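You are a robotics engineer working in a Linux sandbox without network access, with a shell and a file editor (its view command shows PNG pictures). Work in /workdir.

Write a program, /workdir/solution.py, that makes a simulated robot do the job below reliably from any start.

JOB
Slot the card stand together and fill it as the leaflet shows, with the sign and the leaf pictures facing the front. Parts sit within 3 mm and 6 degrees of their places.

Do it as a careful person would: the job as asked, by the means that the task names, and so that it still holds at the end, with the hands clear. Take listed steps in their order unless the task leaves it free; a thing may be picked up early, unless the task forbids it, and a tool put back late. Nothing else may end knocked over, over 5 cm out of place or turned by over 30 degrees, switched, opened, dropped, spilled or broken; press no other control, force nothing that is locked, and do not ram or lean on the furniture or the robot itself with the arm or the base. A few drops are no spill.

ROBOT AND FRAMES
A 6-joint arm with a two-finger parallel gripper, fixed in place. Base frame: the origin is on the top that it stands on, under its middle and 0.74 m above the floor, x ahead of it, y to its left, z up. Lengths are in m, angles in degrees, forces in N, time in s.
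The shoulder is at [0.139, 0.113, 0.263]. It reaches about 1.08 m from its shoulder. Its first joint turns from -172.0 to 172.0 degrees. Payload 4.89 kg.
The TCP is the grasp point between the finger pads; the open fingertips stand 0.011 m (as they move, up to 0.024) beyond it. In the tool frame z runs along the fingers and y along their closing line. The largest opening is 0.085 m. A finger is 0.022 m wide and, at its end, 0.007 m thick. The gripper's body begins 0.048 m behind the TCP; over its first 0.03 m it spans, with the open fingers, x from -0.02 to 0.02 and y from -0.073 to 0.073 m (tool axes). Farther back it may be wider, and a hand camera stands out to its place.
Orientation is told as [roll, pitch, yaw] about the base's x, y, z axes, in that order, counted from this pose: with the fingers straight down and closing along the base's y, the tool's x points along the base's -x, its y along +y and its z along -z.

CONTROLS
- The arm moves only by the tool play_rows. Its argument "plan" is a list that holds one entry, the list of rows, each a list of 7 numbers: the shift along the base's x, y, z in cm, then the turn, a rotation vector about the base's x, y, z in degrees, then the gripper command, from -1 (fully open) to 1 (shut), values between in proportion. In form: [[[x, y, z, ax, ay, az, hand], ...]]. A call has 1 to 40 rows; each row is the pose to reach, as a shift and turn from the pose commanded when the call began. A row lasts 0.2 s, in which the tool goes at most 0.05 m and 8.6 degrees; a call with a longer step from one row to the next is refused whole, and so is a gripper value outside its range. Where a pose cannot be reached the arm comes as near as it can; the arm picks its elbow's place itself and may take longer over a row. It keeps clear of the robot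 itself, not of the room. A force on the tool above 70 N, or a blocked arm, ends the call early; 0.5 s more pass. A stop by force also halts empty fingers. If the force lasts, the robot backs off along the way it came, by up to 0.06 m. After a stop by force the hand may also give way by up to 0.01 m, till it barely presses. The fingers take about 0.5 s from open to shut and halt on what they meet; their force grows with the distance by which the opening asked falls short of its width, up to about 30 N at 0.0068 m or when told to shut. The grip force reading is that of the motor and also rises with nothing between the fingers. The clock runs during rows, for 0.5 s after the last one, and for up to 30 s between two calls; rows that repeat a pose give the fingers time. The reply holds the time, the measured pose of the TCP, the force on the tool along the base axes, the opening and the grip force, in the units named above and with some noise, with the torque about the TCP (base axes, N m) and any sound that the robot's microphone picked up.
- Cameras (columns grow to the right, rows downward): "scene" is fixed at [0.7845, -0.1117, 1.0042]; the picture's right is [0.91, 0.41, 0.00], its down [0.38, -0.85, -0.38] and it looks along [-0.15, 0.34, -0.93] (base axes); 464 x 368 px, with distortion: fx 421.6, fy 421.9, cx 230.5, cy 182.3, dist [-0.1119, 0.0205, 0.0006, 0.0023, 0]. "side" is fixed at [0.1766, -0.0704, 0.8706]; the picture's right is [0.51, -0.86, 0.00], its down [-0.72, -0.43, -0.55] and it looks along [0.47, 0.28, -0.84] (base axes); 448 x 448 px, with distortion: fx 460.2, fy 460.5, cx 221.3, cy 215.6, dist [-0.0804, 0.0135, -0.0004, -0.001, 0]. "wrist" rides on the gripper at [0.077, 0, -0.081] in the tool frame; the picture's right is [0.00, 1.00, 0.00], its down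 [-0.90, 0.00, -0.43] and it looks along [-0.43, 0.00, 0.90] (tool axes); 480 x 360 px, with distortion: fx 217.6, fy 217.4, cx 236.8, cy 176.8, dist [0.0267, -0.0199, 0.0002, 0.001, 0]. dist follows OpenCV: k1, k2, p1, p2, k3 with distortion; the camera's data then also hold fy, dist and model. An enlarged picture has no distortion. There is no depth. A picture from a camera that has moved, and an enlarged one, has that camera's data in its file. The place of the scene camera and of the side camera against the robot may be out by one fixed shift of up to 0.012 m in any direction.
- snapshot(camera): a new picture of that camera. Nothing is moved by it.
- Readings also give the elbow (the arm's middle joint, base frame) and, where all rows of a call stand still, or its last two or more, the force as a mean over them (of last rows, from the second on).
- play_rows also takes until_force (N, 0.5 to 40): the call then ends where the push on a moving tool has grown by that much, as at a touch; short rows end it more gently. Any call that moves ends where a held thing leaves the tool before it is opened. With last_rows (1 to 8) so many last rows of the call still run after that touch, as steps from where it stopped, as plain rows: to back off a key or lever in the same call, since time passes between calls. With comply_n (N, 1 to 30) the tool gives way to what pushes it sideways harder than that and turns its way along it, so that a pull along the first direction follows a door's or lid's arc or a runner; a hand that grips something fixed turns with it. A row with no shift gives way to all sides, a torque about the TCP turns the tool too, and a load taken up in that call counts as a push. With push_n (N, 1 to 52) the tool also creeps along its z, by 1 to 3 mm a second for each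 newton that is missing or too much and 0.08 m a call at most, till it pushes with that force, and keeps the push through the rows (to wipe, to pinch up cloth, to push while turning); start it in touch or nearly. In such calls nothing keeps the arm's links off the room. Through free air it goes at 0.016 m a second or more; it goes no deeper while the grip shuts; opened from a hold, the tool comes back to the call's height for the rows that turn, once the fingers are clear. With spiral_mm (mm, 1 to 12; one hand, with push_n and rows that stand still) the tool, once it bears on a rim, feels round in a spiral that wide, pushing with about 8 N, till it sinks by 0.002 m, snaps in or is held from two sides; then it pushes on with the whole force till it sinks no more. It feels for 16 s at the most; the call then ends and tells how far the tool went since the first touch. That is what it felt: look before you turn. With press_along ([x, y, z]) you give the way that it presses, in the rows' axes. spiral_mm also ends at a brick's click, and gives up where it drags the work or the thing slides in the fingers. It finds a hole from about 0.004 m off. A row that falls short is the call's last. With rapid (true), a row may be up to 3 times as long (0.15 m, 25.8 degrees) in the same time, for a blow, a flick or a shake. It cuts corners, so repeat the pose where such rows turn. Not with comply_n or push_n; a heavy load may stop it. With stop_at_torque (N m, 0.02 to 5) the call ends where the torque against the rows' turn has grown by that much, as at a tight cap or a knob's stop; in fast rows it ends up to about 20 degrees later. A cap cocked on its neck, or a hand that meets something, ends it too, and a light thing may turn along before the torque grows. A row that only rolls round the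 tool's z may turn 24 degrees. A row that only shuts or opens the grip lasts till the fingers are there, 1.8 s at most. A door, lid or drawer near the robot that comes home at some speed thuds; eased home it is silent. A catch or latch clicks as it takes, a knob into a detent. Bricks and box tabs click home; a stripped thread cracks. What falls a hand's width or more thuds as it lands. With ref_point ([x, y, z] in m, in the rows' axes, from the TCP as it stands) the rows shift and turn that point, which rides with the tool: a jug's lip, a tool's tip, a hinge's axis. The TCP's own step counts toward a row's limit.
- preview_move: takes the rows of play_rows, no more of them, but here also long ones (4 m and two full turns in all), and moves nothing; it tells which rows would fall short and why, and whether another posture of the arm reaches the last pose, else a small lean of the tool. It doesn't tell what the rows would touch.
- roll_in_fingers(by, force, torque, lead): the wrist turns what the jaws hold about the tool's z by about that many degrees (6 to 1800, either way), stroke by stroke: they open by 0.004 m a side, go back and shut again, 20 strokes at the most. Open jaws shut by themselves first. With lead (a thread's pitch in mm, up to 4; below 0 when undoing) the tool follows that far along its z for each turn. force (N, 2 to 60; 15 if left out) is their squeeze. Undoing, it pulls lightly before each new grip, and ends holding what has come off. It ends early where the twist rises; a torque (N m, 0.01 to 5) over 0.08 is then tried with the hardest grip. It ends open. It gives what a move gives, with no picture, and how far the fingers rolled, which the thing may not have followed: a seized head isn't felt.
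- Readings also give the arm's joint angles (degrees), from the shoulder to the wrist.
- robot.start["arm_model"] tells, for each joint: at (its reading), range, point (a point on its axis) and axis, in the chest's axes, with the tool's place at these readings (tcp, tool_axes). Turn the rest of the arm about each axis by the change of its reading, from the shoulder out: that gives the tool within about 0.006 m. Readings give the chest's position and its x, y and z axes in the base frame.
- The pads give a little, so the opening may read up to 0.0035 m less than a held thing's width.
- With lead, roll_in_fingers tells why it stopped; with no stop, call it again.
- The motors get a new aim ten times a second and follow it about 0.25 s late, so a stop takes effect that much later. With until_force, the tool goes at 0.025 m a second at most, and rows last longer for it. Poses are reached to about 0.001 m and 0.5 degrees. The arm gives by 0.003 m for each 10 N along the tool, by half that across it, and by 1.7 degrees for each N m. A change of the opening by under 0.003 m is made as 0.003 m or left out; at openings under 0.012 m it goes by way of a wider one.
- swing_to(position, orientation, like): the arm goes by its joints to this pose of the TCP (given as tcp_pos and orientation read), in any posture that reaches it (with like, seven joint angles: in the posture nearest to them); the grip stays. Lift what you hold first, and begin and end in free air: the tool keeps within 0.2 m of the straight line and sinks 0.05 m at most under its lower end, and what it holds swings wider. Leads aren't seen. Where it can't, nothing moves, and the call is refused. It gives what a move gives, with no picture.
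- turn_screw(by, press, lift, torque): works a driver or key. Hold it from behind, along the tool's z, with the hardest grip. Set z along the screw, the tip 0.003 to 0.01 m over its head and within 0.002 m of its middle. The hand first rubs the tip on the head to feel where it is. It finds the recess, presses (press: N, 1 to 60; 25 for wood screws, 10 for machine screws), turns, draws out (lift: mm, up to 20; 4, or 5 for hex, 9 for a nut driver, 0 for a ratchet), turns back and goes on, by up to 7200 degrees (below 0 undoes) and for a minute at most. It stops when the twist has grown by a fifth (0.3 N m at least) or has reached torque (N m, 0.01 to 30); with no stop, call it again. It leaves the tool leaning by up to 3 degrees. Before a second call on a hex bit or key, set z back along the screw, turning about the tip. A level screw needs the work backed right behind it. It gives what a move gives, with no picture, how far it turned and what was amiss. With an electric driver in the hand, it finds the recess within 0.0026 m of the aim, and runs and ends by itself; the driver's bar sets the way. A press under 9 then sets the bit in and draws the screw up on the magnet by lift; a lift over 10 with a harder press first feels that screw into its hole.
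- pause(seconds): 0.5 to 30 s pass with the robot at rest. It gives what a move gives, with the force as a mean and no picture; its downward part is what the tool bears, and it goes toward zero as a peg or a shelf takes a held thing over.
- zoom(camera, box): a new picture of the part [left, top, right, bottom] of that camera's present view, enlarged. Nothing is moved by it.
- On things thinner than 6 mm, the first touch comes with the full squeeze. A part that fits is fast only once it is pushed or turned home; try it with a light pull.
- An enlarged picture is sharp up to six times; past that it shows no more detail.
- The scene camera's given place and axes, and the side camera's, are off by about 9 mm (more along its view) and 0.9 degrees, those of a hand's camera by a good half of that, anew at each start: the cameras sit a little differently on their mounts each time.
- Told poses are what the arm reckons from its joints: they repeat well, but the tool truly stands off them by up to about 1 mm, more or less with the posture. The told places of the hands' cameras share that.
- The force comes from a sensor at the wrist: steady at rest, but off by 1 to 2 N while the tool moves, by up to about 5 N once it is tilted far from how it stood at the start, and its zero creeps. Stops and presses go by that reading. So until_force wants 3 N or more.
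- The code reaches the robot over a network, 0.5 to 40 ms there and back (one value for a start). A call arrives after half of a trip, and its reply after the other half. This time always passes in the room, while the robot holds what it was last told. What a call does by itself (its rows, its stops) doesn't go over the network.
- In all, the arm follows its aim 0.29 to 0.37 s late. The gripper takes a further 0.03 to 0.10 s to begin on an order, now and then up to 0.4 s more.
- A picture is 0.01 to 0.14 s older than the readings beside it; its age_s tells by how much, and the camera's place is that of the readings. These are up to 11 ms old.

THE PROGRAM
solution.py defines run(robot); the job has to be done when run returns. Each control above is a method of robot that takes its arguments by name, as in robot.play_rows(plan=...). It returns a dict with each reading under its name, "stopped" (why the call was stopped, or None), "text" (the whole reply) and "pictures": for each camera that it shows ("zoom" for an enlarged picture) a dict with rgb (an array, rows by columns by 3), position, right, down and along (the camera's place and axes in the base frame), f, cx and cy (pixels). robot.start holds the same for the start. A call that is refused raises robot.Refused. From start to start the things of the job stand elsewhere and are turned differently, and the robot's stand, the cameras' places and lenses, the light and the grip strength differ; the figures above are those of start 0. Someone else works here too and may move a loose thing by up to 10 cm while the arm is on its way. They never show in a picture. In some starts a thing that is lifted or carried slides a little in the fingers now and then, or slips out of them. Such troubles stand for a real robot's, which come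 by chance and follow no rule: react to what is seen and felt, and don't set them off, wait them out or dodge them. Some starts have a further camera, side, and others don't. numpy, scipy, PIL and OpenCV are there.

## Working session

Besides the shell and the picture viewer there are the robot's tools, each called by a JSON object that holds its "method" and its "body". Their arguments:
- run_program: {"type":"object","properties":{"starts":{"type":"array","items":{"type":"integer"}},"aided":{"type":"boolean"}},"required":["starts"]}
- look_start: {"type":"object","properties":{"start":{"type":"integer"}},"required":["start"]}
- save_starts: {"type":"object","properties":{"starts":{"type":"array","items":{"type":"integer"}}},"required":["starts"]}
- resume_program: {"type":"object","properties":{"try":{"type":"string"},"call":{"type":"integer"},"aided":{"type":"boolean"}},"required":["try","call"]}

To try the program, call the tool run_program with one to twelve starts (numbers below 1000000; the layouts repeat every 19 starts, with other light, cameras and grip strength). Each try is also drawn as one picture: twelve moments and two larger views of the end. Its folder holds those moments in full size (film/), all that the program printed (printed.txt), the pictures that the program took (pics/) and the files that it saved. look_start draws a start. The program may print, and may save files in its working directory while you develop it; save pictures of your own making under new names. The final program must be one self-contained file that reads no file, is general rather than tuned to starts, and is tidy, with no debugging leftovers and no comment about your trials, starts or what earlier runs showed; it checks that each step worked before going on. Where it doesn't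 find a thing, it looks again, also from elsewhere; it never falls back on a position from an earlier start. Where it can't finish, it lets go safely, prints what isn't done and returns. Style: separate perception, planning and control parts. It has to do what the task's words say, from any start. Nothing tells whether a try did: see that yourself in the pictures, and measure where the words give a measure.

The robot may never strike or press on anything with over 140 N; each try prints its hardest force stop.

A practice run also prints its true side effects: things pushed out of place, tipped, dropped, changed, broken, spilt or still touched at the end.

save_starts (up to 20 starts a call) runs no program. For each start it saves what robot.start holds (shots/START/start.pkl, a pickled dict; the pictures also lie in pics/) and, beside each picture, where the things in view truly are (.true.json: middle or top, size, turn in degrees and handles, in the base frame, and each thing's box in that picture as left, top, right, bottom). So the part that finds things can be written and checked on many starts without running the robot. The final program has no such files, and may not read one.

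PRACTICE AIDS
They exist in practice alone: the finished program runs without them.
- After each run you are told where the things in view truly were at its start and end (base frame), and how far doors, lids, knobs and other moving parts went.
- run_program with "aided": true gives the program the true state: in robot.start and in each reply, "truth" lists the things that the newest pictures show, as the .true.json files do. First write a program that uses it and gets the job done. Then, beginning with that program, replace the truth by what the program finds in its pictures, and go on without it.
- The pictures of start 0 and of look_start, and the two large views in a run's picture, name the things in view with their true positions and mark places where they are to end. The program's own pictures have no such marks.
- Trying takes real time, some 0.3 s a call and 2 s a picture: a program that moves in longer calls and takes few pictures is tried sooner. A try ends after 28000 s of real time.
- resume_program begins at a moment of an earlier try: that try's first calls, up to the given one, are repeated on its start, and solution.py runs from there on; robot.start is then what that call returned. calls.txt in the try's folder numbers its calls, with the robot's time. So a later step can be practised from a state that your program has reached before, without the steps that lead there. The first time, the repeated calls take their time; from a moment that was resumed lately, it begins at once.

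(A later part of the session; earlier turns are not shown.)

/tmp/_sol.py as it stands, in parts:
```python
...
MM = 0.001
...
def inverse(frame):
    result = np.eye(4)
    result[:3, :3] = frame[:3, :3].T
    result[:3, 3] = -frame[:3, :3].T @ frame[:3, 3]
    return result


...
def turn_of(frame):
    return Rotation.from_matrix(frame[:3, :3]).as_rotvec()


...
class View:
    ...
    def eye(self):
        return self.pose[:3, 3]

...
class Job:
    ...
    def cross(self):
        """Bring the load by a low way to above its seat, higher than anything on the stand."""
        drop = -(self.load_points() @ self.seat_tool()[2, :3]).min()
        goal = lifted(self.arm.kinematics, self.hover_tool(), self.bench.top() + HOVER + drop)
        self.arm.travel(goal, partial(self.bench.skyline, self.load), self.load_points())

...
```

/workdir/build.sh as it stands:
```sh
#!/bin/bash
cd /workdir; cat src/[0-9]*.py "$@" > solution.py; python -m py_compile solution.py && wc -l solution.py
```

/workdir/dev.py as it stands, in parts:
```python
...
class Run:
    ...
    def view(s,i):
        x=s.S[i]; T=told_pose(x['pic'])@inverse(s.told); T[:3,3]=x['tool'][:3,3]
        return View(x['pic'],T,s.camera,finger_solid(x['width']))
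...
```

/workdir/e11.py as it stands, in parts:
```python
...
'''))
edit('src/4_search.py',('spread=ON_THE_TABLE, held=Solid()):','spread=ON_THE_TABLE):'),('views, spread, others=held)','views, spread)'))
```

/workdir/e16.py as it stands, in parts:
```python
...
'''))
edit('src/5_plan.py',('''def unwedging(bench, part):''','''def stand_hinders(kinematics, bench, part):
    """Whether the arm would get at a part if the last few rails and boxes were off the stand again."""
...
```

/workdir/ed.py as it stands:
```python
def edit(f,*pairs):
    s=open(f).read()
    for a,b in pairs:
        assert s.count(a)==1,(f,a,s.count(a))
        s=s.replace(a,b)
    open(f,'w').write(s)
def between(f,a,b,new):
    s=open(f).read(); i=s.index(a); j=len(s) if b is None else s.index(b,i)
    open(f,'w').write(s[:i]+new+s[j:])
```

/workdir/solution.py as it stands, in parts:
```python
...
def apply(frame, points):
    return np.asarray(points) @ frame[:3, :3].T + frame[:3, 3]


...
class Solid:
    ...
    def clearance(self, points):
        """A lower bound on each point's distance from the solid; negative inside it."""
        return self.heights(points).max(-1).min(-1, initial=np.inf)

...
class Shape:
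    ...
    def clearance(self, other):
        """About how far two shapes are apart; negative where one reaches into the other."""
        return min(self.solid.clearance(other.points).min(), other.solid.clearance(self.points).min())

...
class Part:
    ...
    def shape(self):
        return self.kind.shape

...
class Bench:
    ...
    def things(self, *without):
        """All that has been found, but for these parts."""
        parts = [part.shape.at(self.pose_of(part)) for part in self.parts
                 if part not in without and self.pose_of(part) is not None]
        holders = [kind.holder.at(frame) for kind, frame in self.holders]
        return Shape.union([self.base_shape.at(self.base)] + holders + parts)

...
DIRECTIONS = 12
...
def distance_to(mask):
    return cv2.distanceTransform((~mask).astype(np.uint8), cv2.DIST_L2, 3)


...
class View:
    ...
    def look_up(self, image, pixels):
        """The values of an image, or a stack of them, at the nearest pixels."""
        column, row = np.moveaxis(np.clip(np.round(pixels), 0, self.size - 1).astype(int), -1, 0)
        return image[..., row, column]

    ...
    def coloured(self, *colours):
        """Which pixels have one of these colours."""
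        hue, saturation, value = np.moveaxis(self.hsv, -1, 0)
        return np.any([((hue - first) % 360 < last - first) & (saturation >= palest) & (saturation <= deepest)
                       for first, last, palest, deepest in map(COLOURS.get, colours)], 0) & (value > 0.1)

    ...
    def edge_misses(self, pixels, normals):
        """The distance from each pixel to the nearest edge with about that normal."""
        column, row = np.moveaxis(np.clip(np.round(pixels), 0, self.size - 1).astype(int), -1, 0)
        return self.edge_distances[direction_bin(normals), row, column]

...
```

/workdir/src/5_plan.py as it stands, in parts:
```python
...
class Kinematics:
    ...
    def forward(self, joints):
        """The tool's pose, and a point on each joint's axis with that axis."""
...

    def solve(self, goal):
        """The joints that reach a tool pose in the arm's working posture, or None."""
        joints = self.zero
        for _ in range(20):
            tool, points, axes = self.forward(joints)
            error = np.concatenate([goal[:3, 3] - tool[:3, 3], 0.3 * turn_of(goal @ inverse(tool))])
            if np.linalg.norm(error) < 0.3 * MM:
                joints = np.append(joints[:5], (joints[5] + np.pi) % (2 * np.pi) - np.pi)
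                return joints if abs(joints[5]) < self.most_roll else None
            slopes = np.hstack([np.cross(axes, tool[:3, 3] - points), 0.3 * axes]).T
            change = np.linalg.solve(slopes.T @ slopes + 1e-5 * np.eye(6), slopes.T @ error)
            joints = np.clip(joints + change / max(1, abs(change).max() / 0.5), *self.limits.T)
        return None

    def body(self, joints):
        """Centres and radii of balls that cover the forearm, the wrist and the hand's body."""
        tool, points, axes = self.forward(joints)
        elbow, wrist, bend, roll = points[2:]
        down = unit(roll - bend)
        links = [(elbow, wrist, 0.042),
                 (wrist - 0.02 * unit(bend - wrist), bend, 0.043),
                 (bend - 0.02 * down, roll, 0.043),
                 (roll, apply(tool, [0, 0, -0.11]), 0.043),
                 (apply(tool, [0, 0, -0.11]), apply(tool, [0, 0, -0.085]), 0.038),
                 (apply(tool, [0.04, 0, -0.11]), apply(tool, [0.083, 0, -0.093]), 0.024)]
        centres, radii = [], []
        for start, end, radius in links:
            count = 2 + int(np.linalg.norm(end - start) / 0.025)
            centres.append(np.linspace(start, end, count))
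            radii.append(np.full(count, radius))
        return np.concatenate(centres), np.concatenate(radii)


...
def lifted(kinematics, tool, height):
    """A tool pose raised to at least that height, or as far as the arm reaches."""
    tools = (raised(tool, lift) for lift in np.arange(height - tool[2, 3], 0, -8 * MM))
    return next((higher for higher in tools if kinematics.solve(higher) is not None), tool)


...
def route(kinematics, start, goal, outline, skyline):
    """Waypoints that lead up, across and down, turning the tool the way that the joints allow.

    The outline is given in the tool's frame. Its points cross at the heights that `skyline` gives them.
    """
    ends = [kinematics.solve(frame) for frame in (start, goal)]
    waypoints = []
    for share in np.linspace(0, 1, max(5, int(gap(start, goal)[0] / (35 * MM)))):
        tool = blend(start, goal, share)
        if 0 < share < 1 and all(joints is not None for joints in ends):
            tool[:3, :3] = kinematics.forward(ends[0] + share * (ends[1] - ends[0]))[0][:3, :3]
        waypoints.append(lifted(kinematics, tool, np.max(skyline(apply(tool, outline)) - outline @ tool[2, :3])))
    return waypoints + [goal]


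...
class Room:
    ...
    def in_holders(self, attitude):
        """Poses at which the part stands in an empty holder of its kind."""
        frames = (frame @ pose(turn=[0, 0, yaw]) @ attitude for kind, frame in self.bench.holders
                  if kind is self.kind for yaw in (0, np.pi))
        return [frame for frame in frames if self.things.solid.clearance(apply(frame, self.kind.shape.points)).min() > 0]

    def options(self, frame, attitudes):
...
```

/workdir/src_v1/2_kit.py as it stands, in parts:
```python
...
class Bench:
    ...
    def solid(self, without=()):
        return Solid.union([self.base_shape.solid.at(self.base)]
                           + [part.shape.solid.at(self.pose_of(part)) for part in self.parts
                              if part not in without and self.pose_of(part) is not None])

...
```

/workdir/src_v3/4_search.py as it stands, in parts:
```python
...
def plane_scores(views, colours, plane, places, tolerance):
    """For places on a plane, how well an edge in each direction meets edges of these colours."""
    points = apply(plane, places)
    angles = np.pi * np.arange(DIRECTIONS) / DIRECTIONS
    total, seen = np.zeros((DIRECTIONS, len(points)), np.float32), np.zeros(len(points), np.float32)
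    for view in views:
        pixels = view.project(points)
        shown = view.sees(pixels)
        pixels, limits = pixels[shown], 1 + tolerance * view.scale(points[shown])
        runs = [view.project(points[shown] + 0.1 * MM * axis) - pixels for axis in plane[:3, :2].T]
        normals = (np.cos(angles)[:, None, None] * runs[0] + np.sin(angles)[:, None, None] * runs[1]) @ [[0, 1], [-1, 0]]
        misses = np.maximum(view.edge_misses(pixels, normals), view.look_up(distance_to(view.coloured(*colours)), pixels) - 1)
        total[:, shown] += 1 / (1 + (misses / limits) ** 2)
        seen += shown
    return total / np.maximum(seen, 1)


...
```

```bash
cd /workdir && cp -r src src_v4 && python - <<'E'
from ed import edit
edit('src/4_search.py',
("""        normals = (np.cos(angles)[:, None, None] * runs[0] + np.sin(angles)[:, None, None] * runs[1]) @ [[0, 1], [-1, 0]]
        misses = np.maximum(view.edge_misses(pixels, normals), view.look_up(distance_to(view.coloured(*colours)), pixels) - 1)
""","""        normals = (np.cos(angles) * runs[0] + np.sin(angles) * runs[1]) @ [[0, 1], [-1, 0]]
        off_colour = view.look_up(distance_to(view.coloured(*colours)), pixels) - 1
        misses = np.maximum(view.edge_misses(pixels, normals), off_colour)
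"""),
("    angles = np.pi * np.arange(DIRECTIONS) / DIRECTIONS\n","    angles = np.pi * np.arange(DIRECTIONS)[:, None, None] / DIRECTIONS\n"))
edit('src/5_plan.py',
("        tool, points, axes = self.forward(joints)\n        elbow,","        tool, points, _ = self.forward(joints)\n        elbow,"),
("        return [frame for frame in frames if self.things.solid.clearance(apply(frame, self.kind.shape.points)).min() > 0]\n",
 "        points = self.kind.shape.points\n        return [frame for frame in frames if self.things.solid.clearance(apply(frame, points)).min() > 0]\n"))
E
diff -r src src_v4; ./build.sh; tail -5 solution.py
```

```text
diff -r src/4_search.py src_v4/4_search.py
53c53
<     angles = np.pi * np.arange(DIRECTIONS)[:, None, None] / DIRECTIONS
---
>     angles = np.pi * np.arange(DIRECTIONS) / DIRECTIONS
60,62c60,61
<         normals = (np.cos(angles) * runs[0] + np.sin(angles) * runs[1]) @ [[0, 1], [-1, 0]]
<         off_colour = view.look_up(distance_to(view.coloured(*colours)), pixels) - 1
<         misses = np.maximum(view.edge_misses(pixels, normals), off_colour)
---
>         normals = (np.cos(angles)[:, None, None] * runs[0] + np.sin(angles)[:, None, None] * runs[1]) @ [[0, 1], [-1, 0]]
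>         misses = np.maximum(view.edge_misses(pixels, normals), view.look_up(distance_to(view.coloured(*colours)), pixels) - 1)
diff -r src/5_plan.py src_v4/5_plan.py
50c50
<         tool, points, _ = self.forward(joints)
---
>         tool, points, axes = self.forward(joints)
338,339c338
<         points = self.kind.shape.points
<         return [frame for frame in frames if self.things.solid.clearance(apply(frame, points)).min() > 0]
---
>         return [frame for frame in frames if self.things.solid.clearance(apply(frame, self.kind.shape.points)).min() > 0]
2299 solution.py
            self.withdraw()


def run(robot):
    Job(robot).run()
```

{"method": "run_program", "body": {"starts": [100,101,102,103,104,105]}}

```text
start 100: the program ran to its end; ended at 1016 s after 386 calls; force stops 0; side effects: none; picture: runs/035_start100/film.png
truly, at the start (base frame, m): stand base middle [0.63, -0.322, 0.024], turned -45.0 degrees; stepped side middle [0.518, -0.243, 0.075], turned -45.0 degrees; stepped side middle [0.479, -0.204, 0.075], turned -45.0 degrees; sign rail middle [0.316, -0.22, 0.039], turned -45.0 degrees; plain rail middle [0.358, -0.177, 0.039], turned -45.0 degrees; plain rail middle [0.4, -0.135, 0.039], turned -45.0 degrees; plain rail middle [0.443, -0.092, 0.039], turned -45.0 degrees; plain rail middle [0.485, -0.049, 0.039], turned -45.0 degrees; red card box middle [0.78, -0.603, 0.048], turned -45.0 degrees; yellow card box middle [0.773, -0.412, 0.048], turned -45.0 degrees; green card box middle [0.681, -0.505, 0.048], turned -45.0 degrees; purple card box middle [0.872, -0.511, 0.048], turned -45.0 degrees; card stand leaflet middle [0.76, -0.035, 0.133], turned -37.0 degrees; grey project board middle [0.613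, -0.339, 0.014], turned -45.0 degrees
truly, at the end (base frame, m): stand base middle [0.628, -0.318, 0.024], turned -42.0 degrees; stepped side middle [0.659, -0.337, 0.094], turned -42.0 degrees; stepped side middle [0.606, -0.289, 0.094], turned -42.0 degrees; sign rail middle [0.597, -0.352, 0.07], turned -42.0 degrees; plain rail middle [0.614, -0.333, 0.09], turned -42.0 degrees; plain rail middle [0.632, -0.314, 0.11], turned -42.0 degrees; plain rail middle [0.649, -0.294, 0.13], turned -42.0 degrees; plain rail middle [0.666, -0.275, 0.15], turned 138.0 degrees; red card box middle [0.78, -0.603, 0.048], turned -45.0 degrees; yellow card box middle [0.773, -0.412, 0.048], turned -45.0 degrees; green card box middle [0.681, -0.505, 0.048], turned -45.0 degrees; purple card box middle [0.872, -0.511, 0.048], turned -45.0 degrees; card stand leaflet middle [0.76, -0.035, 0.133], turned -37.0 degrees; grey project board middle [0.613, -0.339, 0.014], turned -45.0 degrees
Setback: the plain rail 4 didn't go in
Setback: the plain rail 4 didn't go in
Setback: stopped in row 32: the held thing left the tool; the commanded pose is now the measured one
Setback: the plain rail 4 isn't in its place
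Setback: the arm fell short
Setback: the arm fell short
Setback: the arm fell short
Setback: the arm fell short
Setback: the arm fell short
Setback: the arm fell short
Setback: the arm fell short
Setback: the arm fell short
Setback: the arm fell short
Setback: the arm fell short
Setback: the arm fell short
Setback: the arm fell short
Setback: the arm fell short
Setback: the arm fell short
Stopped, because there were too many setbacks. Not in place: red card box, yellow card box, green card box, purple card box.

start 101: the program ran to its end; ended at 647 s after 365 calls; force stops 0; side effects: none; picture: runs/035_start101/film.png
truly, at the start (base frame, m): stand base middle [0.624, -0.316, 0.024], turned -44.0 degrees; stepped side middle [0.511, -0.239, 0.075], turned -44.0 degrees; stepped side middle [0.471, -0.201, 0.075], turned -44.0 degrees; sign rail middle [0.308, -0.22, 0.039], turned -44.0 degrees; plain rail middle [0.35, -0.176, 0.039], turned -44.0 degrees; plain rail middle [0.391, -0.133, 0.039], turned -44.0 degrees; plain rail middle [0.433, -0.09, 0.039], turned -44.0 degrees; plain rail middle [0.474, -0.046, 0.039], turned -44.0 degrees; red card box middle [0.78, -0.595, 0.048], turned -44.0 degrees; yellow card box middle [0.769, -0.404, 0.048], turned -44.0 degrees; green card box middle [0.679, -0.498, 0.048], turned -44.0 degrees; purple card box middle [0.87, -0.501, 0.048], turned -44.0 degrees; grey project board middle [0.608, -0.333, 0.014], turned -44.0 degrees; felt pad middle [0.222, 0.028, 0.024], turned -45.0 degrees
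truly, at the end (base frame, m): stand base middle [0.623, -0.317, 0.024], turned -44.0 degrees; stepped side middle [0.654, -0.337, 0.094], turned -44.0 degrees; stepped side middle [0.602, -0.287, 0.094], turned -44.0 degrees; sign rail middle [0.591, -0.35, 0.07], turned -44.0 degrees; plain rail middle [0.627, -0.313, 0.11], turned -44.0 degrees; plain rail middle [0.609, -0.331, 0.09], turned -44.0 degrees; plain rail middle [0.646, -0.294, 0.13], turned -44.0 degrees; plain rail middle [0.663, -0.275, 0.15], turned -44.0 degrees; red card box middle [0.601, -0.342, 0.119], turned -44.0 degrees; yellow card box middle [0.619, -0.322, 0.139], turned -44.0 degrees; green card box middle [0.637, -0.303, 0.159], turned -44.0 degrees; purple card box middle [0.655, -0.285, 0.179], turned -44.0 degrees; grey project board middle [0.608, -0.333, 0.014], turned -44.0 degrees; felt pad middle [0.222, 0.028, 0.024], turned -45.0 degrees
Setback: the sign rail isn't in its place
Setback: the sign rail isn't in its place

start 102: the program ran to its end; ended at 481 s after 270 calls; force stops 0; side effects: none; picture: runs/035_start102/film.png
truly, at the start (base frame, m): stand base middle [0.636, -0.311, 0.024], turned -45.0 degrees; stepped side middle [0.524, -0.231, 0.075], turned -45.0 degrees; stepped side middle [0.486, -0.192, 0.075], turned -45.0 degrees; sign rail middle [0.322, -0.207, 0.039], turned -45.0 degrees; plain rail middle [0.365, -0.165, 0.039], turned -45.0 degrees; plain rail middle [0.407, -0.122, 0.039], turned -45.0 degrees; plain rail middle [0.45, -0.08, 0.039], turned -45.0 degrees; plain rail middle [0.492, -0.038, 0.039], turned -45.0 degrees; red card box middle [0.784, -0.593, 0.048], turned -45.0 degrees; yellow card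 box middle [0.778, -0.402, 0.048], turned -45.0 degrees; green card box middle [0.686, -0.494, 0.048], turned -45.0 degrees; purple card box middle [0.877, -0.502, 0.048], turned -45.0 degrees; grey project board middle [0.619, -0.328, 0.014], turned -45.0 degrees
truly, at the end (base frame, m): stand base middle [0.636, -0.311, 0.024], turned -45.0 degrees; stepped side middle [0.667, -0.332, 0.094], turned -45.0 degrees; stepped side middle [0.616, -0.281, 0.094], turned -45.0 degrees; sign rail middle [0.604, -0.344, 0.07], turned -45.0 degrees; plain rail middle [0.622, -0.325, 0.09], turned -45.0 degrees; plain rail middle [0.641, -0.307, 0.11], turned -45.0 degrees; plain rail middle [0.659, -0.289, 0.13], turned -45.0 degrees; plain rail middle [0.677, -0.27, 0.15], turned -45.0 degrees; red card box middle [0.613, -0.336, 0.119], turned -45.0 degrees; yellow card box middle [0.631, -0.316, 0.139], turned -45.0 degrees; green card box middle [0.651, -0.298, 0.159], turned -45.0 degrees; purple card box middle [0.667, -0.28, 0.179], turned -45.0 degrees; grey project board middle [0.619, -0.328, 0.014], turned -45.0 degrees

start 103: the program ran to its end; ended at 511 s after 292 calls; force stops 0; side effects: none; picture: runs/035_start103/film.png
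truly, at the start (base frame, m): stand base middle [0.76, 0.23, 0.024], turned 0.0 degrees; stepped side middle [0.625, 0.208, 0.075], turned 0.0 degrees; stepped side middle [0.57, 0.208, 0.075], turned 0.0 degrees; sign rail middle [0.465, 0.082, 0.039], turned 0.0 degrees; plain rail middle [0.465, 0.142, 0.039], turned 0.0 degrees; plain rail middle [0.465, 0.202, 0.039], turned 0.0 degrees; plain rail middle [0.465, 0.262, 0.039], turned 0.0 degrees; plain rail middle [0.465, 0.322, 0.039], turned 0.0 degrees; red card box middle [1.065, 0.137, 0.048], turned 0.0 degrees; yellow card box middle [0.925, 0.267, 0.048], turned 0.0 degrees; green card box middle [0.925, 0.137, 0.048], turned 0.0 degrees; purple card box middle [1.065, 0.267, 0.048], turned 0.0 degrees; green leaf blotter middle [0.237, 0.373, 0.024], turned 0.0 degrees; red leaf blotter middle [0.237, 0.275, 0.024], turned 0.0 degrees; felt pad middle [0.237, 0.177, 0.024], turned 0.0 degrees
truly, at the end (base frame, m): stand base middle [0.761, 0.229, 0.024], turned 0.0 degrees; stepped side middle [0.797, 0.236, 0.094], turned 0.0 degrees; stepped side middle [0.725, 0.237, 0.094], turned 0.0 degrees; sign rail middle [0.761, 0.183, 0.07], turned 0.0 degrees; plain rail middle [0.761, 0.209, 0.09], turned 0.0 degrees; plain rail middle [0.761, 0.235, 0.11], turned 0.0 degrees; plain rail middle [0.761, 0.261, 0.13], turned 0.0 degrees; plain rail middle [0.761, 0.287, 0.15], turned 0.0 degrees; red card box middle [0.761, 0.196, 0.119], turned 0.0 degrees; yellow card box middle [0.761, 0.223, 0.139], turned 0.0 degrees; green card box middle [0.761, 0.248, 0.159], turned 0.0 degrees; purple card box middle [0.761, 0.273, 0.179], turned -1.0 degrees; green leaf blotter middle [0.237, 0.373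, 0.024], turned 0.0 degrees; red leaf blotter middle [0.237, 0.275, 0.024], turned 0.0 degrees; felt pad middle [0.237, 0.177, 0.024], turned 0.0 degrees
Setback: the right stepped side didn't go in

start 104: the program ran to its end; ended at 497 s after 279 calls; force stops 0; side effects: none; picture: runs/035_start104/film.png
truly, at the start (base frame, m): stand base middle [0.76, 0.231, 0.024], turned 0.0 degrees; stepped side middle [0.625, 0.208, 0.075], turned 0.0 degrees; stepped side middle [0.57, 0.208, 0.075], turned 0.0 degrees; sign rail middle [0.465, 0.082, 0.039], turned 0.0 degrees; plain rail middle [0.465, 0.142, 0.039], turned 0.0 degrees; plain rail middle [0.465, 0.202, 0.039], turned 0.0 degrees; plain rail middle [0.465, 0.262, 0.039], turned 0.0 degrees; plain rail middle [0.465, 0.322, 0.039], turned 0.0 degrees; red card box middle [1.065, 0.137, 0.048], turned 0.0 degrees; yellow card box middle [0.925, 0.267, 0.048], turned 0.0 degrees; green card box middle [0.925, 0.137, 0.048], turned 0.0 degrees; purple card box middle [1.065, 0.267, 0.048], turned 0.0 degrees
truly, at the end (base frame, m): stand base middle [0.76, 0.231, 0.024], turned 0.0 degrees; stepped side middle [0.796, 0.239, 0.094], turned 0.0 degrees; stepped side middle [0.724, 0.238, 0.094], turned 0.0 degrees; sign rail middle [0.761, 0.185, 0.07], turned 0.0 degrees; plain rail middle [0.76, 0.237, 0.11], turned 0.0 degrees; plain rail middle [0.761, 0.211, 0.09], turned 0.0 degrees; plain rail middle [0.761, 0.263, 0.13], turned 0.0 degrees; plain rail middle [0.76, 0.289, 0.15], turned 0.0 degrees; red card box middle [0.761, 0.198, 0.119], turned 0.0 degrees; yellow card box middle [0.76, 0.224, 0.139], turned 0.0 degrees; green card box middle [0.761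, 0.25, 0.159], turned 0.0 degrees; purple card box middle [0.761, 0.276, 0.179], turned 0.0 degrees

start 105: the program ran to its end; ended at 544 s after 289 calls; force stops 0; side effects: none; picture: runs/035_start105/film.png
truly, at the start (base frame, m): stand base middle [0.763, 0.22, 0.024], turned -1.0 degrees; stepped side middle [0.628, 0.199, 0.075], turned -1.0 degrees; stepped side middle [0.573, 0.2, 0.075], turned -1.0 degrees; sign rail middle [0.466, 0.075, 0.039], turned -1.0 degrees; plain rail middle [0.467, 0.135, 0.039], turned -1.0 degrees; plain rail middle [0.468, 0.195, 0.039], turned -1.0 degrees; plain rail middle [0.468, 0.255, 0.039], turned -1.0 degrees; plain rail middle [0.469, 0.315, 0.039], turned -1.0 degrees; red card box middle [1.067, 0.122, 0.048], turned -1.0 degrees; yellow card box middle [0.928, 0.254, 0.048], turned -1.0 degrees; green card box middle [0.927, 0.124, 0.048], turned -1.0 degrees; purple card box middle [1.068, 0.252, 0.048], turned -1.0 degrees; green leaf blotter middle [0.237, 0.373, 0.024], turned 0.0 degrees; red leaf blotter middle [0.237, 0.275, 0.024], turned 0.0 degrees; leaf press leaflet middle [0.025, 0.564, 0.133], turned 0.0 degrees; felt pad middle [0.237, 0.177, 0.024], turned 0.0 degrees
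truly, at the end (base frame, m): stand base middle [0.763, 0.22, 0.024], turned -1.0 degrees; stepped side middle [0.799, 0.226, 0.094], turned -1.0 degrees; stepped side middle [0.727, 0.227, 0.094], turned -1.0 degrees; sign rail middle [0.763, 0.174, 0.07], turned -1.0 degrees; plain rail middle [0.763, 0.2, 0.09], turned -1.0 degrees; plain rail middle [0.763, 0.226, 0.11], turned -1.0 degrees; plain rail middle [0.764, 0.252, 0.13], turned -1.0 degrees; plain rail middle [0.764, 0.278, 0.15], turned -1.0 degrees; red card box middle [0.763, 0.187, 0.119], turned -1.0 degrees; yellow card box middle [0.763, 0.213, 0.139], turned -1.0 degrees; green card box middle [0.764, 0.239, 0.159], turned -1.0 degrees; purple card box middle [0.764, 0.265, 0.179], turned -1.0 degrees; green leaf blotter middle [0.237, 0.373, 0.024], turned 0.0 degrees; red leaf blotter middle [0.237, 0.275, 0.024], turned 0.0 degrees; leaf press leaflet middle [0.025, 0.564, 0.133], turned 0.0 degrees; felt pad middle [0.237, 0.177, 0.024], turned 0.0 degrees
Setback: stopped in row 7: the held thing left the tool; the commanded pose is now the measured one
```

```bash
cd /workdir && ls runs/035_start100 | head -20; ls runs/035_start100/pics | wc -l; sed -n '255,386p' runs/035_start100/calls.txt | cut -c1-220
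```

```text
calls.txt
film
film.png
pics
printed.txt
solution.py
242
255 501.2 s play_rows
256 501.2 s zoom
257 510.3 s play_rows
258 511.4 s play_rows
259 511.4 s zoom
260 511.4 s zoom
261 512.5 s zoom
262 515.0 s play_rows
263 516.2 s play_rows
264 517.3 s play_rows
265 518.4 s play_rows
266 521.7 s play_rows
267 523.2 s play_rows
268 524.7 s play_rows
269 524.7 s zoom
270 529.5 s play_rows
271 529.5 s zoom
272 533.2 s play_rows
273 533.2 s zoom
274 536.1 s play_rows
275 536.1 s zoom
276 539.9 s play_rows
277 539.9 s zoom
278 543.6 s play_rows
279 543.6 s zoom
280 546.5 s play_rows
281 546.5 s zoom
282 558.6 s play_rows
283 558.6 s zoom
284 562.4 s play_rows
285 562.4 s zoom
286 565.3 s play_rows
287 565.3 s zoom
288 579.7 s play_rows
289 579.7 s zoom
290 583.4 s play_rows
291 583.4 s zoom
292 586.3 s play_rows
293 586.3 s zoom
294 600.0 s play_rows
295 600.0 s zoom
296 603.7 s play_rows
297 603.7 s zoom
298 607.5 s play_rows
299 607.5 s zoom
300 622.6 s play_rows
301 622.6 s zoom
302 626.4 s play_rows
303 626.4 s zoom
304 629.3 s play_rows
305 629.3 s zoom
306 639.6 s play_rows
307 639.6 s zoom
308 643.3 s play_rows
309 643.3 s zoom
310 646.3 s play_rows
311 646.3 s zoom
312 659.4 s play_rows
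313 659.4 s zoom
314 663.1 s play_rows
315 663.1 s zoom
316 666.5 s play_rows
317 666.5 s zoom
318 678.1 s play_rows
319 678.1 s zoom
320 681.8 s play_rows
321 681.8 s zoom
322 684.7 s play_rows
323 684.7 s zoom
324 701.1 s play_rows
325 701.1 s zoom
326 702.3 s play_rows
327 705.0 s play_rows
328 706.1 s play_rows
329 707.5 s play_rows
330 709.6 s play_rows
331 717.4 s play_rows
332 717.4 s zoom
333 717.4 s zoom
334 719.9 s play_rows
335 721.2 s play_rows
336 722.2 s play_rows
337 723.3 s play_rows
338 725.0 s play_rows
339 726.9 s play_rows
340 728.4 s play_rows
341 729.9 s play_rows
342 736.4 s play_rows
343 736.4 s zoom
344 740.1 s play_rows
345 740.1 s zoom
346 743.0 s play_rows
347 743.0 s zoom
348 753.0 s play_rows
349 753.0 s zoom
350 754.2 s play_rows
351 757.0 s play_rows
352 758.1 s play_rows
353 759.8 s play_rows
354 761.7 s play_rows
355 770.6 s play_rows
356 773.5 s play_rows
357 773.5 s zoom
358 775.0 s play_rows
359 775.0 s zoom
360 775.0 s zoom
361 775.7 s zoom
362 777.9 s play_rows
363 779.2 s play_rows
364 780.2 s play_rows
365 781.3 s play_rows
366 784.8 s play_rows
367 786.3 s play_rows
368 787.8 s play_rows
369 787.8 s zoom
370 789.7 s play_rows
371 791.0 s play_rows
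372 792.6 s play_rows
373 793.5 s play_rows
374 798.1 s play_rows
375 803.6 s play_rows
376 804.5 s play_rows
377 810.7 s play_rows
378 817.2 s play_rows
379 823.0 s play_rows
380 854.1 s play_rows
381 885.2 s play_rows
382 916.2 s play_rows
383 947.3 s play_rows
384 978.4 s play_rows
385 1009.4 s play_rows
386 1015.5 s play_rows
```

View /workdir/runs/035_start100/film.png

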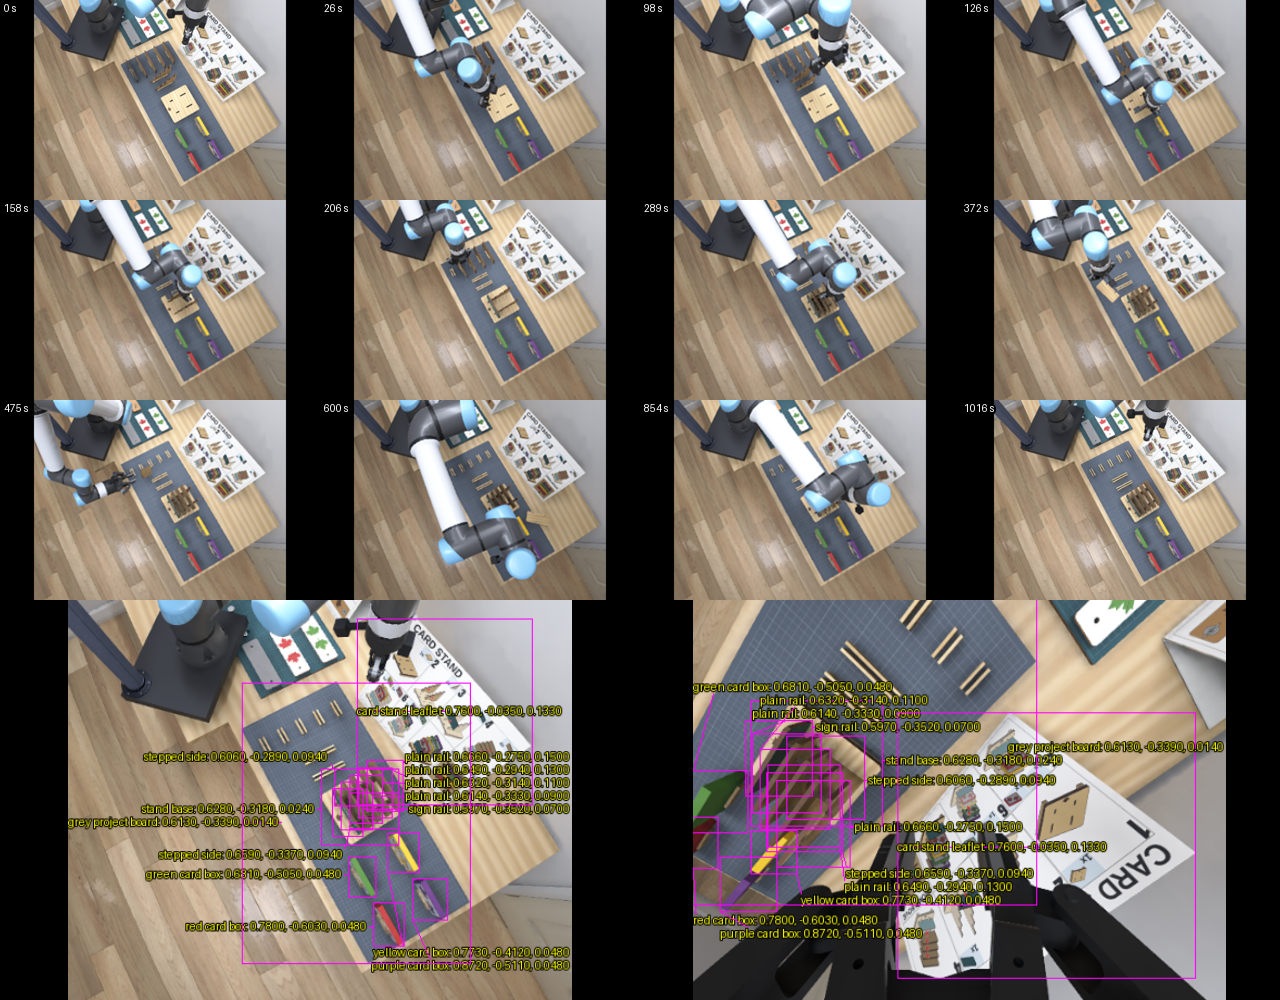

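```bash
cd /workdir && ./build.sh rec.py && cat tr.sh
```

```text
2363 solution.py
#!/bin/bash
grep -v "delivered\|  stand 0\|fit seems\|seated True\|  held 0.[89]\|  held 1\|fit pick 0.[89]\|fit pick 1\|picked w\|  insert [0-9]\|  let go\|RAISED Setback('dropped\|SOUND" runs/$1/trace.txt | cut -c1-170
```

{"method": "run_program", "body": {"starts": [100,101], "aided": true}}

```text
start 100: the program ran to its end; ended at 624 s after 341 calls; force stops 0; side effects: none; picture: runs/036_start100/film.png
truly, at the start (base frame, m): stand base middle [0.63, -0.322, 0.024], turned -45.0 degrees; stepped side middle [0.518, -0.243, 0.075], turned -45.0 degrees; stepped side middle [0.479, -0.204, 0.075], turned -45.0 degrees; sign rail middle [0.316, -0.22, 0.039], turned -45.0 degrees; plain rail middle [0.358, -0.177, 0.039], turned -45.0 degrees; plain rail middle [0.4, -0.135, 0.039], turned -45.0 degrees; plain rail middle [0.443, -0.092, 0.039], turned -45.0 degrees; plain rail middle [0.485, -0.049, 0.039], turned -45.0 degrees; red card box middle [0.78, -0.603, 0.048], turned -45.0 degrees; yellow card box middle [0.773, -0.412, 0.048], turned -45.0 degrees; green card box middle [0.681, -0.505, 0.048], turned -45.0 degrees; purple card box middle [0.872, -0.511, 0.048], turned -45.0 degrees; card stand leaflet middle [0.76, -0.035, 0.133], turned -37.0 degrees; grey project board middle [0.613, -0.339, 0.014], turned -45.0 degrees
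truly, at the end (base frame, m): stand base middle [0.63, -0.322, 0.024], turned -45.0 degrees; stepped side middle [0.66, -0.343, 0.094], turned -45.0 degrees; stepped side middle [0.609, -0.292, 0.094], turned -45.0 degrees; sign rail middle [0.597, -0.355, 0.07], turned -45.0 degrees; plain rail middle [0.615, -0.337, 0.09], turned -45.0 degrees; plain rail middle [0.634, -0.318, 0.11], turned -45.0 degrees; plain rail middle [0.653, -0.3, 0.13], turned -45.0 degrees; plain rail middle [0.671, -0.281, 0.15], turned -45.0 degrees; red card box middle [0.607, -0.346, 0.119], turned -45.0 degrees; yellow card box middle [0.624, -0.328, 0.139], turned -45.0 degrees; green card box middle [0.643, -0.309, 0.159], turned -45.0 degrees; purple card box middle [0.661, -0.29, 0.179], turned -45.0 degrees; card stand leaflet middle [0.76, -0.035, 0.133], turned -37.0 degrees; grey project board middle [0.613, -0.339, 0.014], turned -45.0 degrees
Setback: stopped in row 12: the held thing left the tool; the commanded pose is now the measured one
Setback: stopped in row 8: the held thing left the tool; the commanded pose is now the measured one
Setback: stopped in row 7: the held thing left the tool; the commanded pose is now the measured one
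cpu 82 calls 342

start 101: the program ran to its end; ended at 535 s after 316 calls; force stops 0; side effects: none; picture: runs/036_start101/film.png
truly, at the start (base frame, m): stand base middle [0.624, -0.316, 0.024], turned -44.0 degrees; stepped side middle [0.511, -0.239, 0.075], turned -44.0 degrees; stepped side middle [0.471, -0.201, 0.075], turned -44.0 degrees; sign rail middle [0.308, -0.22, 0.039], turned -44.0 degrees; plain rail middle [0.35, -0.176, 0.039], turned -44.0 degrees; plain rail middle [0.391, -0.133, 0.039], turned -44.0 degrees; plain rail middle [0.433, -0.09, 0.039], turned -44.0 degrees; plain rail middle [0.474, -0.046, 0.039], turned -44.0 degrees; red card box middle [0.78, -0.595, 0.048], turned -44.0 degrees; yellow card box middle [0.769, -0.404, 0.048], turned -44.0 degrees; green card box middle [0.679, -0.498, 0.048], turned -44.0 degrees; purple card box middle [0.87, -0.501, 0.048], turned -44.0 degrees; grey project board middle [0.608, -0.333, 0.014], turned -44.0 degrees; felt pad middle [0.222, 0.028, 0.024], turned -45.0 degrees
truly, at the end (base frame, m): stand base middle [0.624, -0.317, 0.024], turned -44.0 degrees; stepped side middle [0.655, -0.336, 0.094], turned -44.0 degrees; stepped side middle [0.603, -0.287, 0.094], turned -44.0 degrees; sign rail middle [0.592, -0.35, 0.07], turned -44.0 degrees; plain rail middle [0.628, -0.312, 0.11], turned -44.0 degrees; plain rail middle [0.61, -0.331, 0.09], turned -44.0 degrees; plain rail middle [0.646, -0.293, 0.13], turned -44.0 degrees; plain rail middle [0.664, -0.274, 0.15], turned -44.0 degrees; red card box middle [0.602, -0.34, 0.119], turned -44.0 degrees; yellow card box middle [0.62, -0.321, 0.139], turned -44.0 degrees; green card box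 middle [0.638, -0.303, 0.159], turned -44.0 degrees; purple card box middle [0.655, -0.284, 0.179], turned -44.0 degrees; grey project board middle [0.608, -0.333, 0.014], turned -44.0 degrees; felt pad middle [0.222, 0.028, 0.024], turned -45.0 degrees
Setback: the plain rail 3 isn't in its place
cpu 60 calls 317
```

```bash
cd /workdir && cat > solution.py <<'E'
def run(robot):
    s=robot.start
    print(s.get('text'))
    print({k:v for k,v in s.items() if k not in('pictures','text','truth')})
E
ls runs/035_start100/pics | tail -8; ls runs/035_start100/film
```

```text
402_zoom.json
402_zoom.png
403_zoom.json
403_zoom.png
404_zoom.json
404_zoom.png
412_zoom.json
412_zoom.png
00_0s.png
01_26s.png
02_98s.png
03_126s.png
04_158s.png
05_206s.png
06_289s.png
07_372s.png
08_475s.png
09_600s.png
10_854s.png
11_1016s.png
```

{"method": "resume_program", "body": {"try": "035_start100", "call": 370}}

```text
start 100: the program ran to its end; ended at 790 s after 0 calls; force stops 0; side effects: none; picture: runs/037_start100/film.png
truly, at the start (base frame, m): stand base middle [0.63, -0.322, 0.024], turned -45.0 degrees; stepped side middle [0.518, -0.243, 0.075], turned -45.0 degrees; stepped side middle [0.479, -0.204, 0.075], turned -45.0 degrees; sign rail middle [0.316, -0.22, 0.039], turned -45.0 degrees; plain rail middle [0.358, -0.177, 0.039], turned -45.0 degrees; plain rail middle [0.4, -0.135, 0.039], turned -45.0 degrees; plain rail middle [0.443, -0.092, 0.039], turned -45.0 degrees; plain rail middle [0.485, -0.049, 0.039], turned -45.0 degrees; red card box middle [0.78, -0.603, 0.048], turned -45.0 degrees; yellow card box middle [0.773, -0.412, 0.048], turned -45.0 degrees; green card box middle [0.681, -0.505, 0.048], turned -45.0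 degrees; purple card box middle [0.872, -0.511, 0.048], turned -45.0 degrees; card stand leaflet middle [0.76, -0.035, 0.133], turned -37.0 degrees; grey project board middle [0.613, -0.339, 0.014], turned -45.0 degrees
truly, at the end (base frame, m): stand base middle [0.628, -0.318, 0.024], turned -42.0 degrees; stepped side middle [0.659, -0.337, 0.094], turned -42.0 degrees; stepped side middle [0.606, -0.289, 0.094], turned -42.0 degrees; sign rail middle [0.597, -0.352, 0.07], turned -42.0 degrees; plain rail middle [0.614, -0.333, 0.09], turned -42.0 degrees; plain rail middle [0.632, -0.314, 0.11], turned -42.0 degrees; plain rail middle [0.649, -0.294, 0.13], turned -42.0 degrees; plain rail middle [0.666, -0.275, 0.15], turned 138.0 degrees; red card box middle [0.78, -0.603, 0.048], turned -45.0 degrees; yellow card box middle [0.773, -0.412, 0.048], turned -45.0 degrees; green card box middle [0.681, -0.505, 0.048], turned -45.0 degrees; purple card box middle [0.872, -0.511, 0.048], turned -45.0 degrees; grey project board middle [0.613, -0.339, 0.014], turned -45.0 degrees; card stand leaflet middle [0.76, -0.035, 0.133], turned -37.0 degrees
clock: 789.7
tcp_pos: [0.681, -0.289, 0.2453]
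orientation: [0.3, -19.3, 138.4]
force: [0.3, -0.7, 0.1]
moment: [0.1, 0.01, 0.02]
width: 0.0368
finger_force: 0.0
joint angles: [-36.7, 39.9, 0.0, 62.3, 82.9, 88.6, -175.4]
elbow: [0.282, -0.1569, 0.5891]
out of reach, approached as far as the arm can: row 2 (row 2: joint 6 at its end (1 is at the shoulder); short by 0.008 m and 5.0 degrees)
joints allow a turn about the tool's z of: [350.0, 0.0]
chest position: [-0.0, -0.0, 0.2629]
chest axes: [[1.0, 0.0, 0.0], [0.0, 1.0, 0.0], [0.0, 0.0, 1.0]]
{'stopped': None, 'clock': 789.7, 'tcp_pos': [0.681, -0.289, 0.2453], 'orientation': [0.3, -19.3, 138.4], 'force': [0.3, -0.7, 0.1], 'moment': [0.1, 0.01, 0.02], 'width': 0.0368, 'finger_force': 0.0, 'joint angles': [-36.7, 39.9, 0.0, 62.3, 82.9, 88.6, -175.4], 'elbow': [0.282, -0.1569, 0.5891], 'out of reach, approached as far as the arm can': 'row 2 (row 2: joint 6 at its end (1 is at the shoulder); short by 0.008 m and 5.0 degrees)', "joints allow a turn about the tool's z of": [350.0, 0.0], 'chest position': [-0.0, -0.0, 0.2629], 'chest axes': [[1.0, 0.0, 0.0], [0.0, 1.0, 0.0], [0.0, 0.0, 1.0]], 'arm_model': {'at': [-25.06, 1.45, 0.0, 102.36, 103.81, 89.99, -25.07], 'range': [[-170.0, 170.0], [-95.0, 112.0], [0.0, 0.0], [2.0, 164.0], [-66.0, 273.0], [-170.0, 170.0], [-175.0, 175.0]], 'point': [[0.06, 0.0, 0.0], [0.1185, 0.125, 0.0], [0.1185, 0.125, 0.0], [0.0727, 0.0018, 0.4249], [0.4175, -0.1595, 0.3314], [0.4713, -0.0444, 0.3314], [0.5619, -0.0867, 0.2314]], 'axis': [[0.0, 0.0, 1.0], [0.4236, 0.9059, 0.0], [0.0, 0.0, 0.0], [0.4236, 0.9059, 0.0], [-0.4236, -0.9059, 0.0], [-0.9059, 0.4236, 0.0], [0.0001, 0.0001, -1.0]], 'slides': [False, False, False, False, False, False, False], 'tcp': [0.5619, -0.0867, 0.0893], 'tool_axes': [[-1.0, -0.0002, -0.0001], [-0.0002, 1.0, 0.0001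], [0.0001, 0.0001, -1.0]]}}
```

```bash
cd /workdir && cat > e17.py <<'E'
from ed import edit, between
between('src/5_plan.py','    def solve(self, goal):','    def body(self, joints):','''    def approximate(self, goal):
        """The joints that come nearest to a tool pose in the arm's working posture, and whether they get there.

        The last joint's limit is left aside.
        """
        joints = self.zero
        for _ in range(20):
            tool, points, axes = self.forward(joints)
            error = np.concatenate([goal[:3, 3] - tool[:3, 3], 0.3 * turn_of(goal @ inverse(tool))])
            there = np.linalg.norm(error) < 0.3 * MM
            if there:
                break
            slopes = np.hstack([np.cross(axes, tool[:3, 3] - points), 0.3 * axes]).T
            change = np.linalg.solve(slopes.T @ slopes + 1e-5 * np.eye(6), slopes.T @ error)
            joints = np.clip(joints + change / max(1, abs(change).max() / 0.5), *self.limits.T)
        return np.append(joints[:5], (joints[5] + np.pi) % (2 * np.pi) - np.pi), there

    def solve(self, goal):
        """The joints that reach a tool pose within all their limits, or None."""
        joints, there = self.approximate(goal)
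        return joints if there and abs(joints[5]) < self.most_roll else None

''')
edit('src/5_plan.py',
("if kinematics.solve(higher) is not None), tool)","if kinematics.approximate(higher)[1]), tool)"),
("    ends = [kinematics.solve(frame) for frame in (start, goal)]\n","    first, last = (kinematics.approximate(frame)[0] for frame in (start, goal))\n"),
("""        if 0 < share < 1 and all(joints is not None for joints in ends):
            tool[:3, :3] = kinematics.forward(ends[0] + share * (ends[1] - ends[0]))[0][:3, :3]
""","""        if 0 < share < 1:
            tool[:3, :3] = kinematics.forward(first + share * (last - first))[0][:3, :3]
"""))
E
cat ed.py; python e17.py; sed -n 26,62p src/5_plan.py; ./tr.sh 036_start101; ./tr.sh 036_start100
```

```text
def edit(f,*pairs):
    s=open(f).read()
    for a,b in pairs:
        assert s.count(a)==1,(f,a,s.count(a))
        s=s.replace(a,b)
    open(f,'w').write(s)
def between(f,a,b,new):
    s=open(f).read(); i=s.index(a); j=len(s) if b is None else s.index(b,i)
    open(f,'w').write(s[:i]+new+s[j:])
        """The tool's pose, and a point on each joint's axis with that axis."""
        frame, points, axes = np.eye(4), [], []
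        for point, axis, angle in zip(self.points, self.axes, joints - self.zero):
            points.append(apply(frame, point))
            axes.append(frame[:3, :3] @ axis)
            frame = frame @ pose(point, axis * angle) @ pose(-point)
        return frame @ self.tool, np.array(points), np.array(axes)

    def approximate(self, goal):
        """The joints that come nearest to a tool pose in the arm's working posture, and whether they get there.

        The last joint's limit is left aside.
        """
        joints = self.zero
        for _ in range(20):
            tool, points, axes = self.forward(joints)
            error = np.concatenate([goal[:3, 3] - tool[:3, 3], 0.3 * turn_of(goal @ inverse(tool))])
            there = np.linalg.norm(error) < 0.3 * MM
            if there:
                break
            slopes = np.hstack([np.cross(axes, tool[:3, 3] - points), 0.3 * axes]).T
            change = np.linalg.solve(slopes.T @ slopes + 1e-5 * np.eye(6), slopes.T @ error)
            joints = np.clip(joints + change / max(1, abs(change).max() / 0.5), *self.limits.T)
        return np.append(joints[:5], (joints[5] + np.pi) % (2 * np.pi) - np.pi), there

    def solve(self, goal):
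        """The joints that reach a tool pose within all their limits, or None."""
        joints, there = self.approximate(goal)
        return joints if there and abs(joints[5]) < self.most_roll else None

    def body(self, joints):
        """Centres and radii of balls that cover the forearm, the wrist and the hand's body."""
        tool, points, _ = self.forward(joints)
        elbow, wrist, bend, roll = points[2:]
        down = unit(roll - bend)
        links = [(elbow, wrist, 0.042),
                 (wrist - 0.02 * unit(bend - wrist), bend, 0.043),
[13] calibrate [ 69.3   4.8 -78.1] [ 624.54 -316.66    8.71    0.      0.    -43.6 ] 1.00/924/18
[37] == right stepped side [10.  0. 82.] 0
[58] == left stepped side [10.  0. 82.] 0
[79] == sign rail [ 0.  0. 64.] 0
[104] == plain rail 1 [ 0.  0. 64.] 0
[124] == plain rail 2 [ 0.  0. 64.] 0
[144] == plain rail 3 [ 0.  0. 64.] 0
[165]   seated False 1
[171]   seated False 3
[171] install RAISED Setback("the plain rail 3 isn't in its place")
[177]    find_fallen plain rail 3 0.94/247/22 c=[ 649.93 -296.79  137.99] up=[ 0.01 -0.    1.  ] yaw=-44 7s
[183]    refit_fallen plain rail 3 0.99/290/26 c=[ 650.01 -296.68  137.64] up=[ 0. -0.  1.] yaw=-44 2s
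[183] == plain rail 3 [ 0.  0. 64.] 0
[204] == plain rail 4 [ 0.  0. 64.] 0
[225] == red card box [-3.  0. 85.] 8
[246] == yellow card box [24.  0. 84.] 0
[267] == green card box [ 0.  0. 84.] 0
[288] == purple card box [-6.  0. 86.] 14
[309] review begins
[315] REVIEW None
[13] calibrate [ 77.2   3.1 -85.3] [ 629.82 -322.15    8.91    0.      0.    -44.82] 1.00/924/18
[37] == right stepped side [10.  0. 82.] 0
[58] == left stepped side [10.  0. 82.] 0
[79] == sign rail [ 0.  0. 64.] 0
[87]    STOP stopped in row 12: the held thing left the tool; the commanded pose is now the measured one [0.4799, -0.2983, 0.1911] [-0.4, 0.4, -0.4] 0.0
[87] install RAISED Setback('stopped in row 12: the held thing left the tool; the commanded pose is now the measured one')
[95]    find_fallen sign rail 0.69/171/8 c=[ 449.3  -289.76   78.39] up=[-0.99 -0.14 -0.02] yaw=-144 7s
[103]    find_fallen sign rail 1.00/338/26 c=[ 434.93 -276.74   39.4 ] up=[-0.  0.  1.] yaw=-45 6s
[103]    refit_fallen sign rail 1.00/338/26 c=[ 434.93 -276.74   39.4 ] up=[-0.  0.  1.] yaw=-45 9s
[103] == sign rail [ 0.  0. 64.] 0
[124] == plain rail 1 [ 0.  0. 64.] 0
[144] == plain rail 2 [ 0.  0. 64.] 0
[164] == plain rail 3 [ 0.  0. 64.] 0
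[185] == plain rail 4 [ 0.  0. 64.] 0
[193]    STOP stopped in row 8: the held thing left the tool; the commanded pose is now the measured one [0.5575, -0.1405, 0.1826] [0.0, 0.3, -0.6] 0.0
[193] install RAISED Setback('stopped in row 8: the held thing left the tool; the commanded pose is now the measured one')
[201]    find_fallen plain rail 4 0.88/351/15 c=[ 526.82 -103.41   47.21] up=[-0.12 -0.    0.99] yaw=-45 7s
[207]    refit_fallen plain rail 4 1.00/281/26 c=[ 526.75 -103.23   48.02] up=[-0.13  0.    0.99] yaw=-45 2s
[207] == plain rail 4 [ 0.  0. 64.] 0
[227] == red card box [-3.  0. 85.] 8
[248] == yellow card box [24.  0. 84.] 0
[256]    STOP stopped in row 7: the held thing left the tool; the commanded pose is now the measured one [0.7782, -0.4231, 0.2697] [-0.3, 0.7, -1.0] 0.0
[256] install RAISED Setback('stopped in row 7: the held thing left the tool; the commanded pose is now the measured one')
[264]    find_fallen yellow card box 0.97/320/23 c=[ 771.83 -412.25   47.55] up=[0. 0. 1.] yaw=-44 2s
[272]    refit_fallen yellow card box 1.00/413/26 c=[ 771.89 -412.13   47.9 ] up=[-0.  0.  1.] yaw=-44 2s
[272] == yellow card box [24.  0. 84.] 0
[293] == green card box [ 0.  0. 84.] 0
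[313] == purple card box [-6.  0. 86.] 14
[334] review begins
[340] REVIEW None
```

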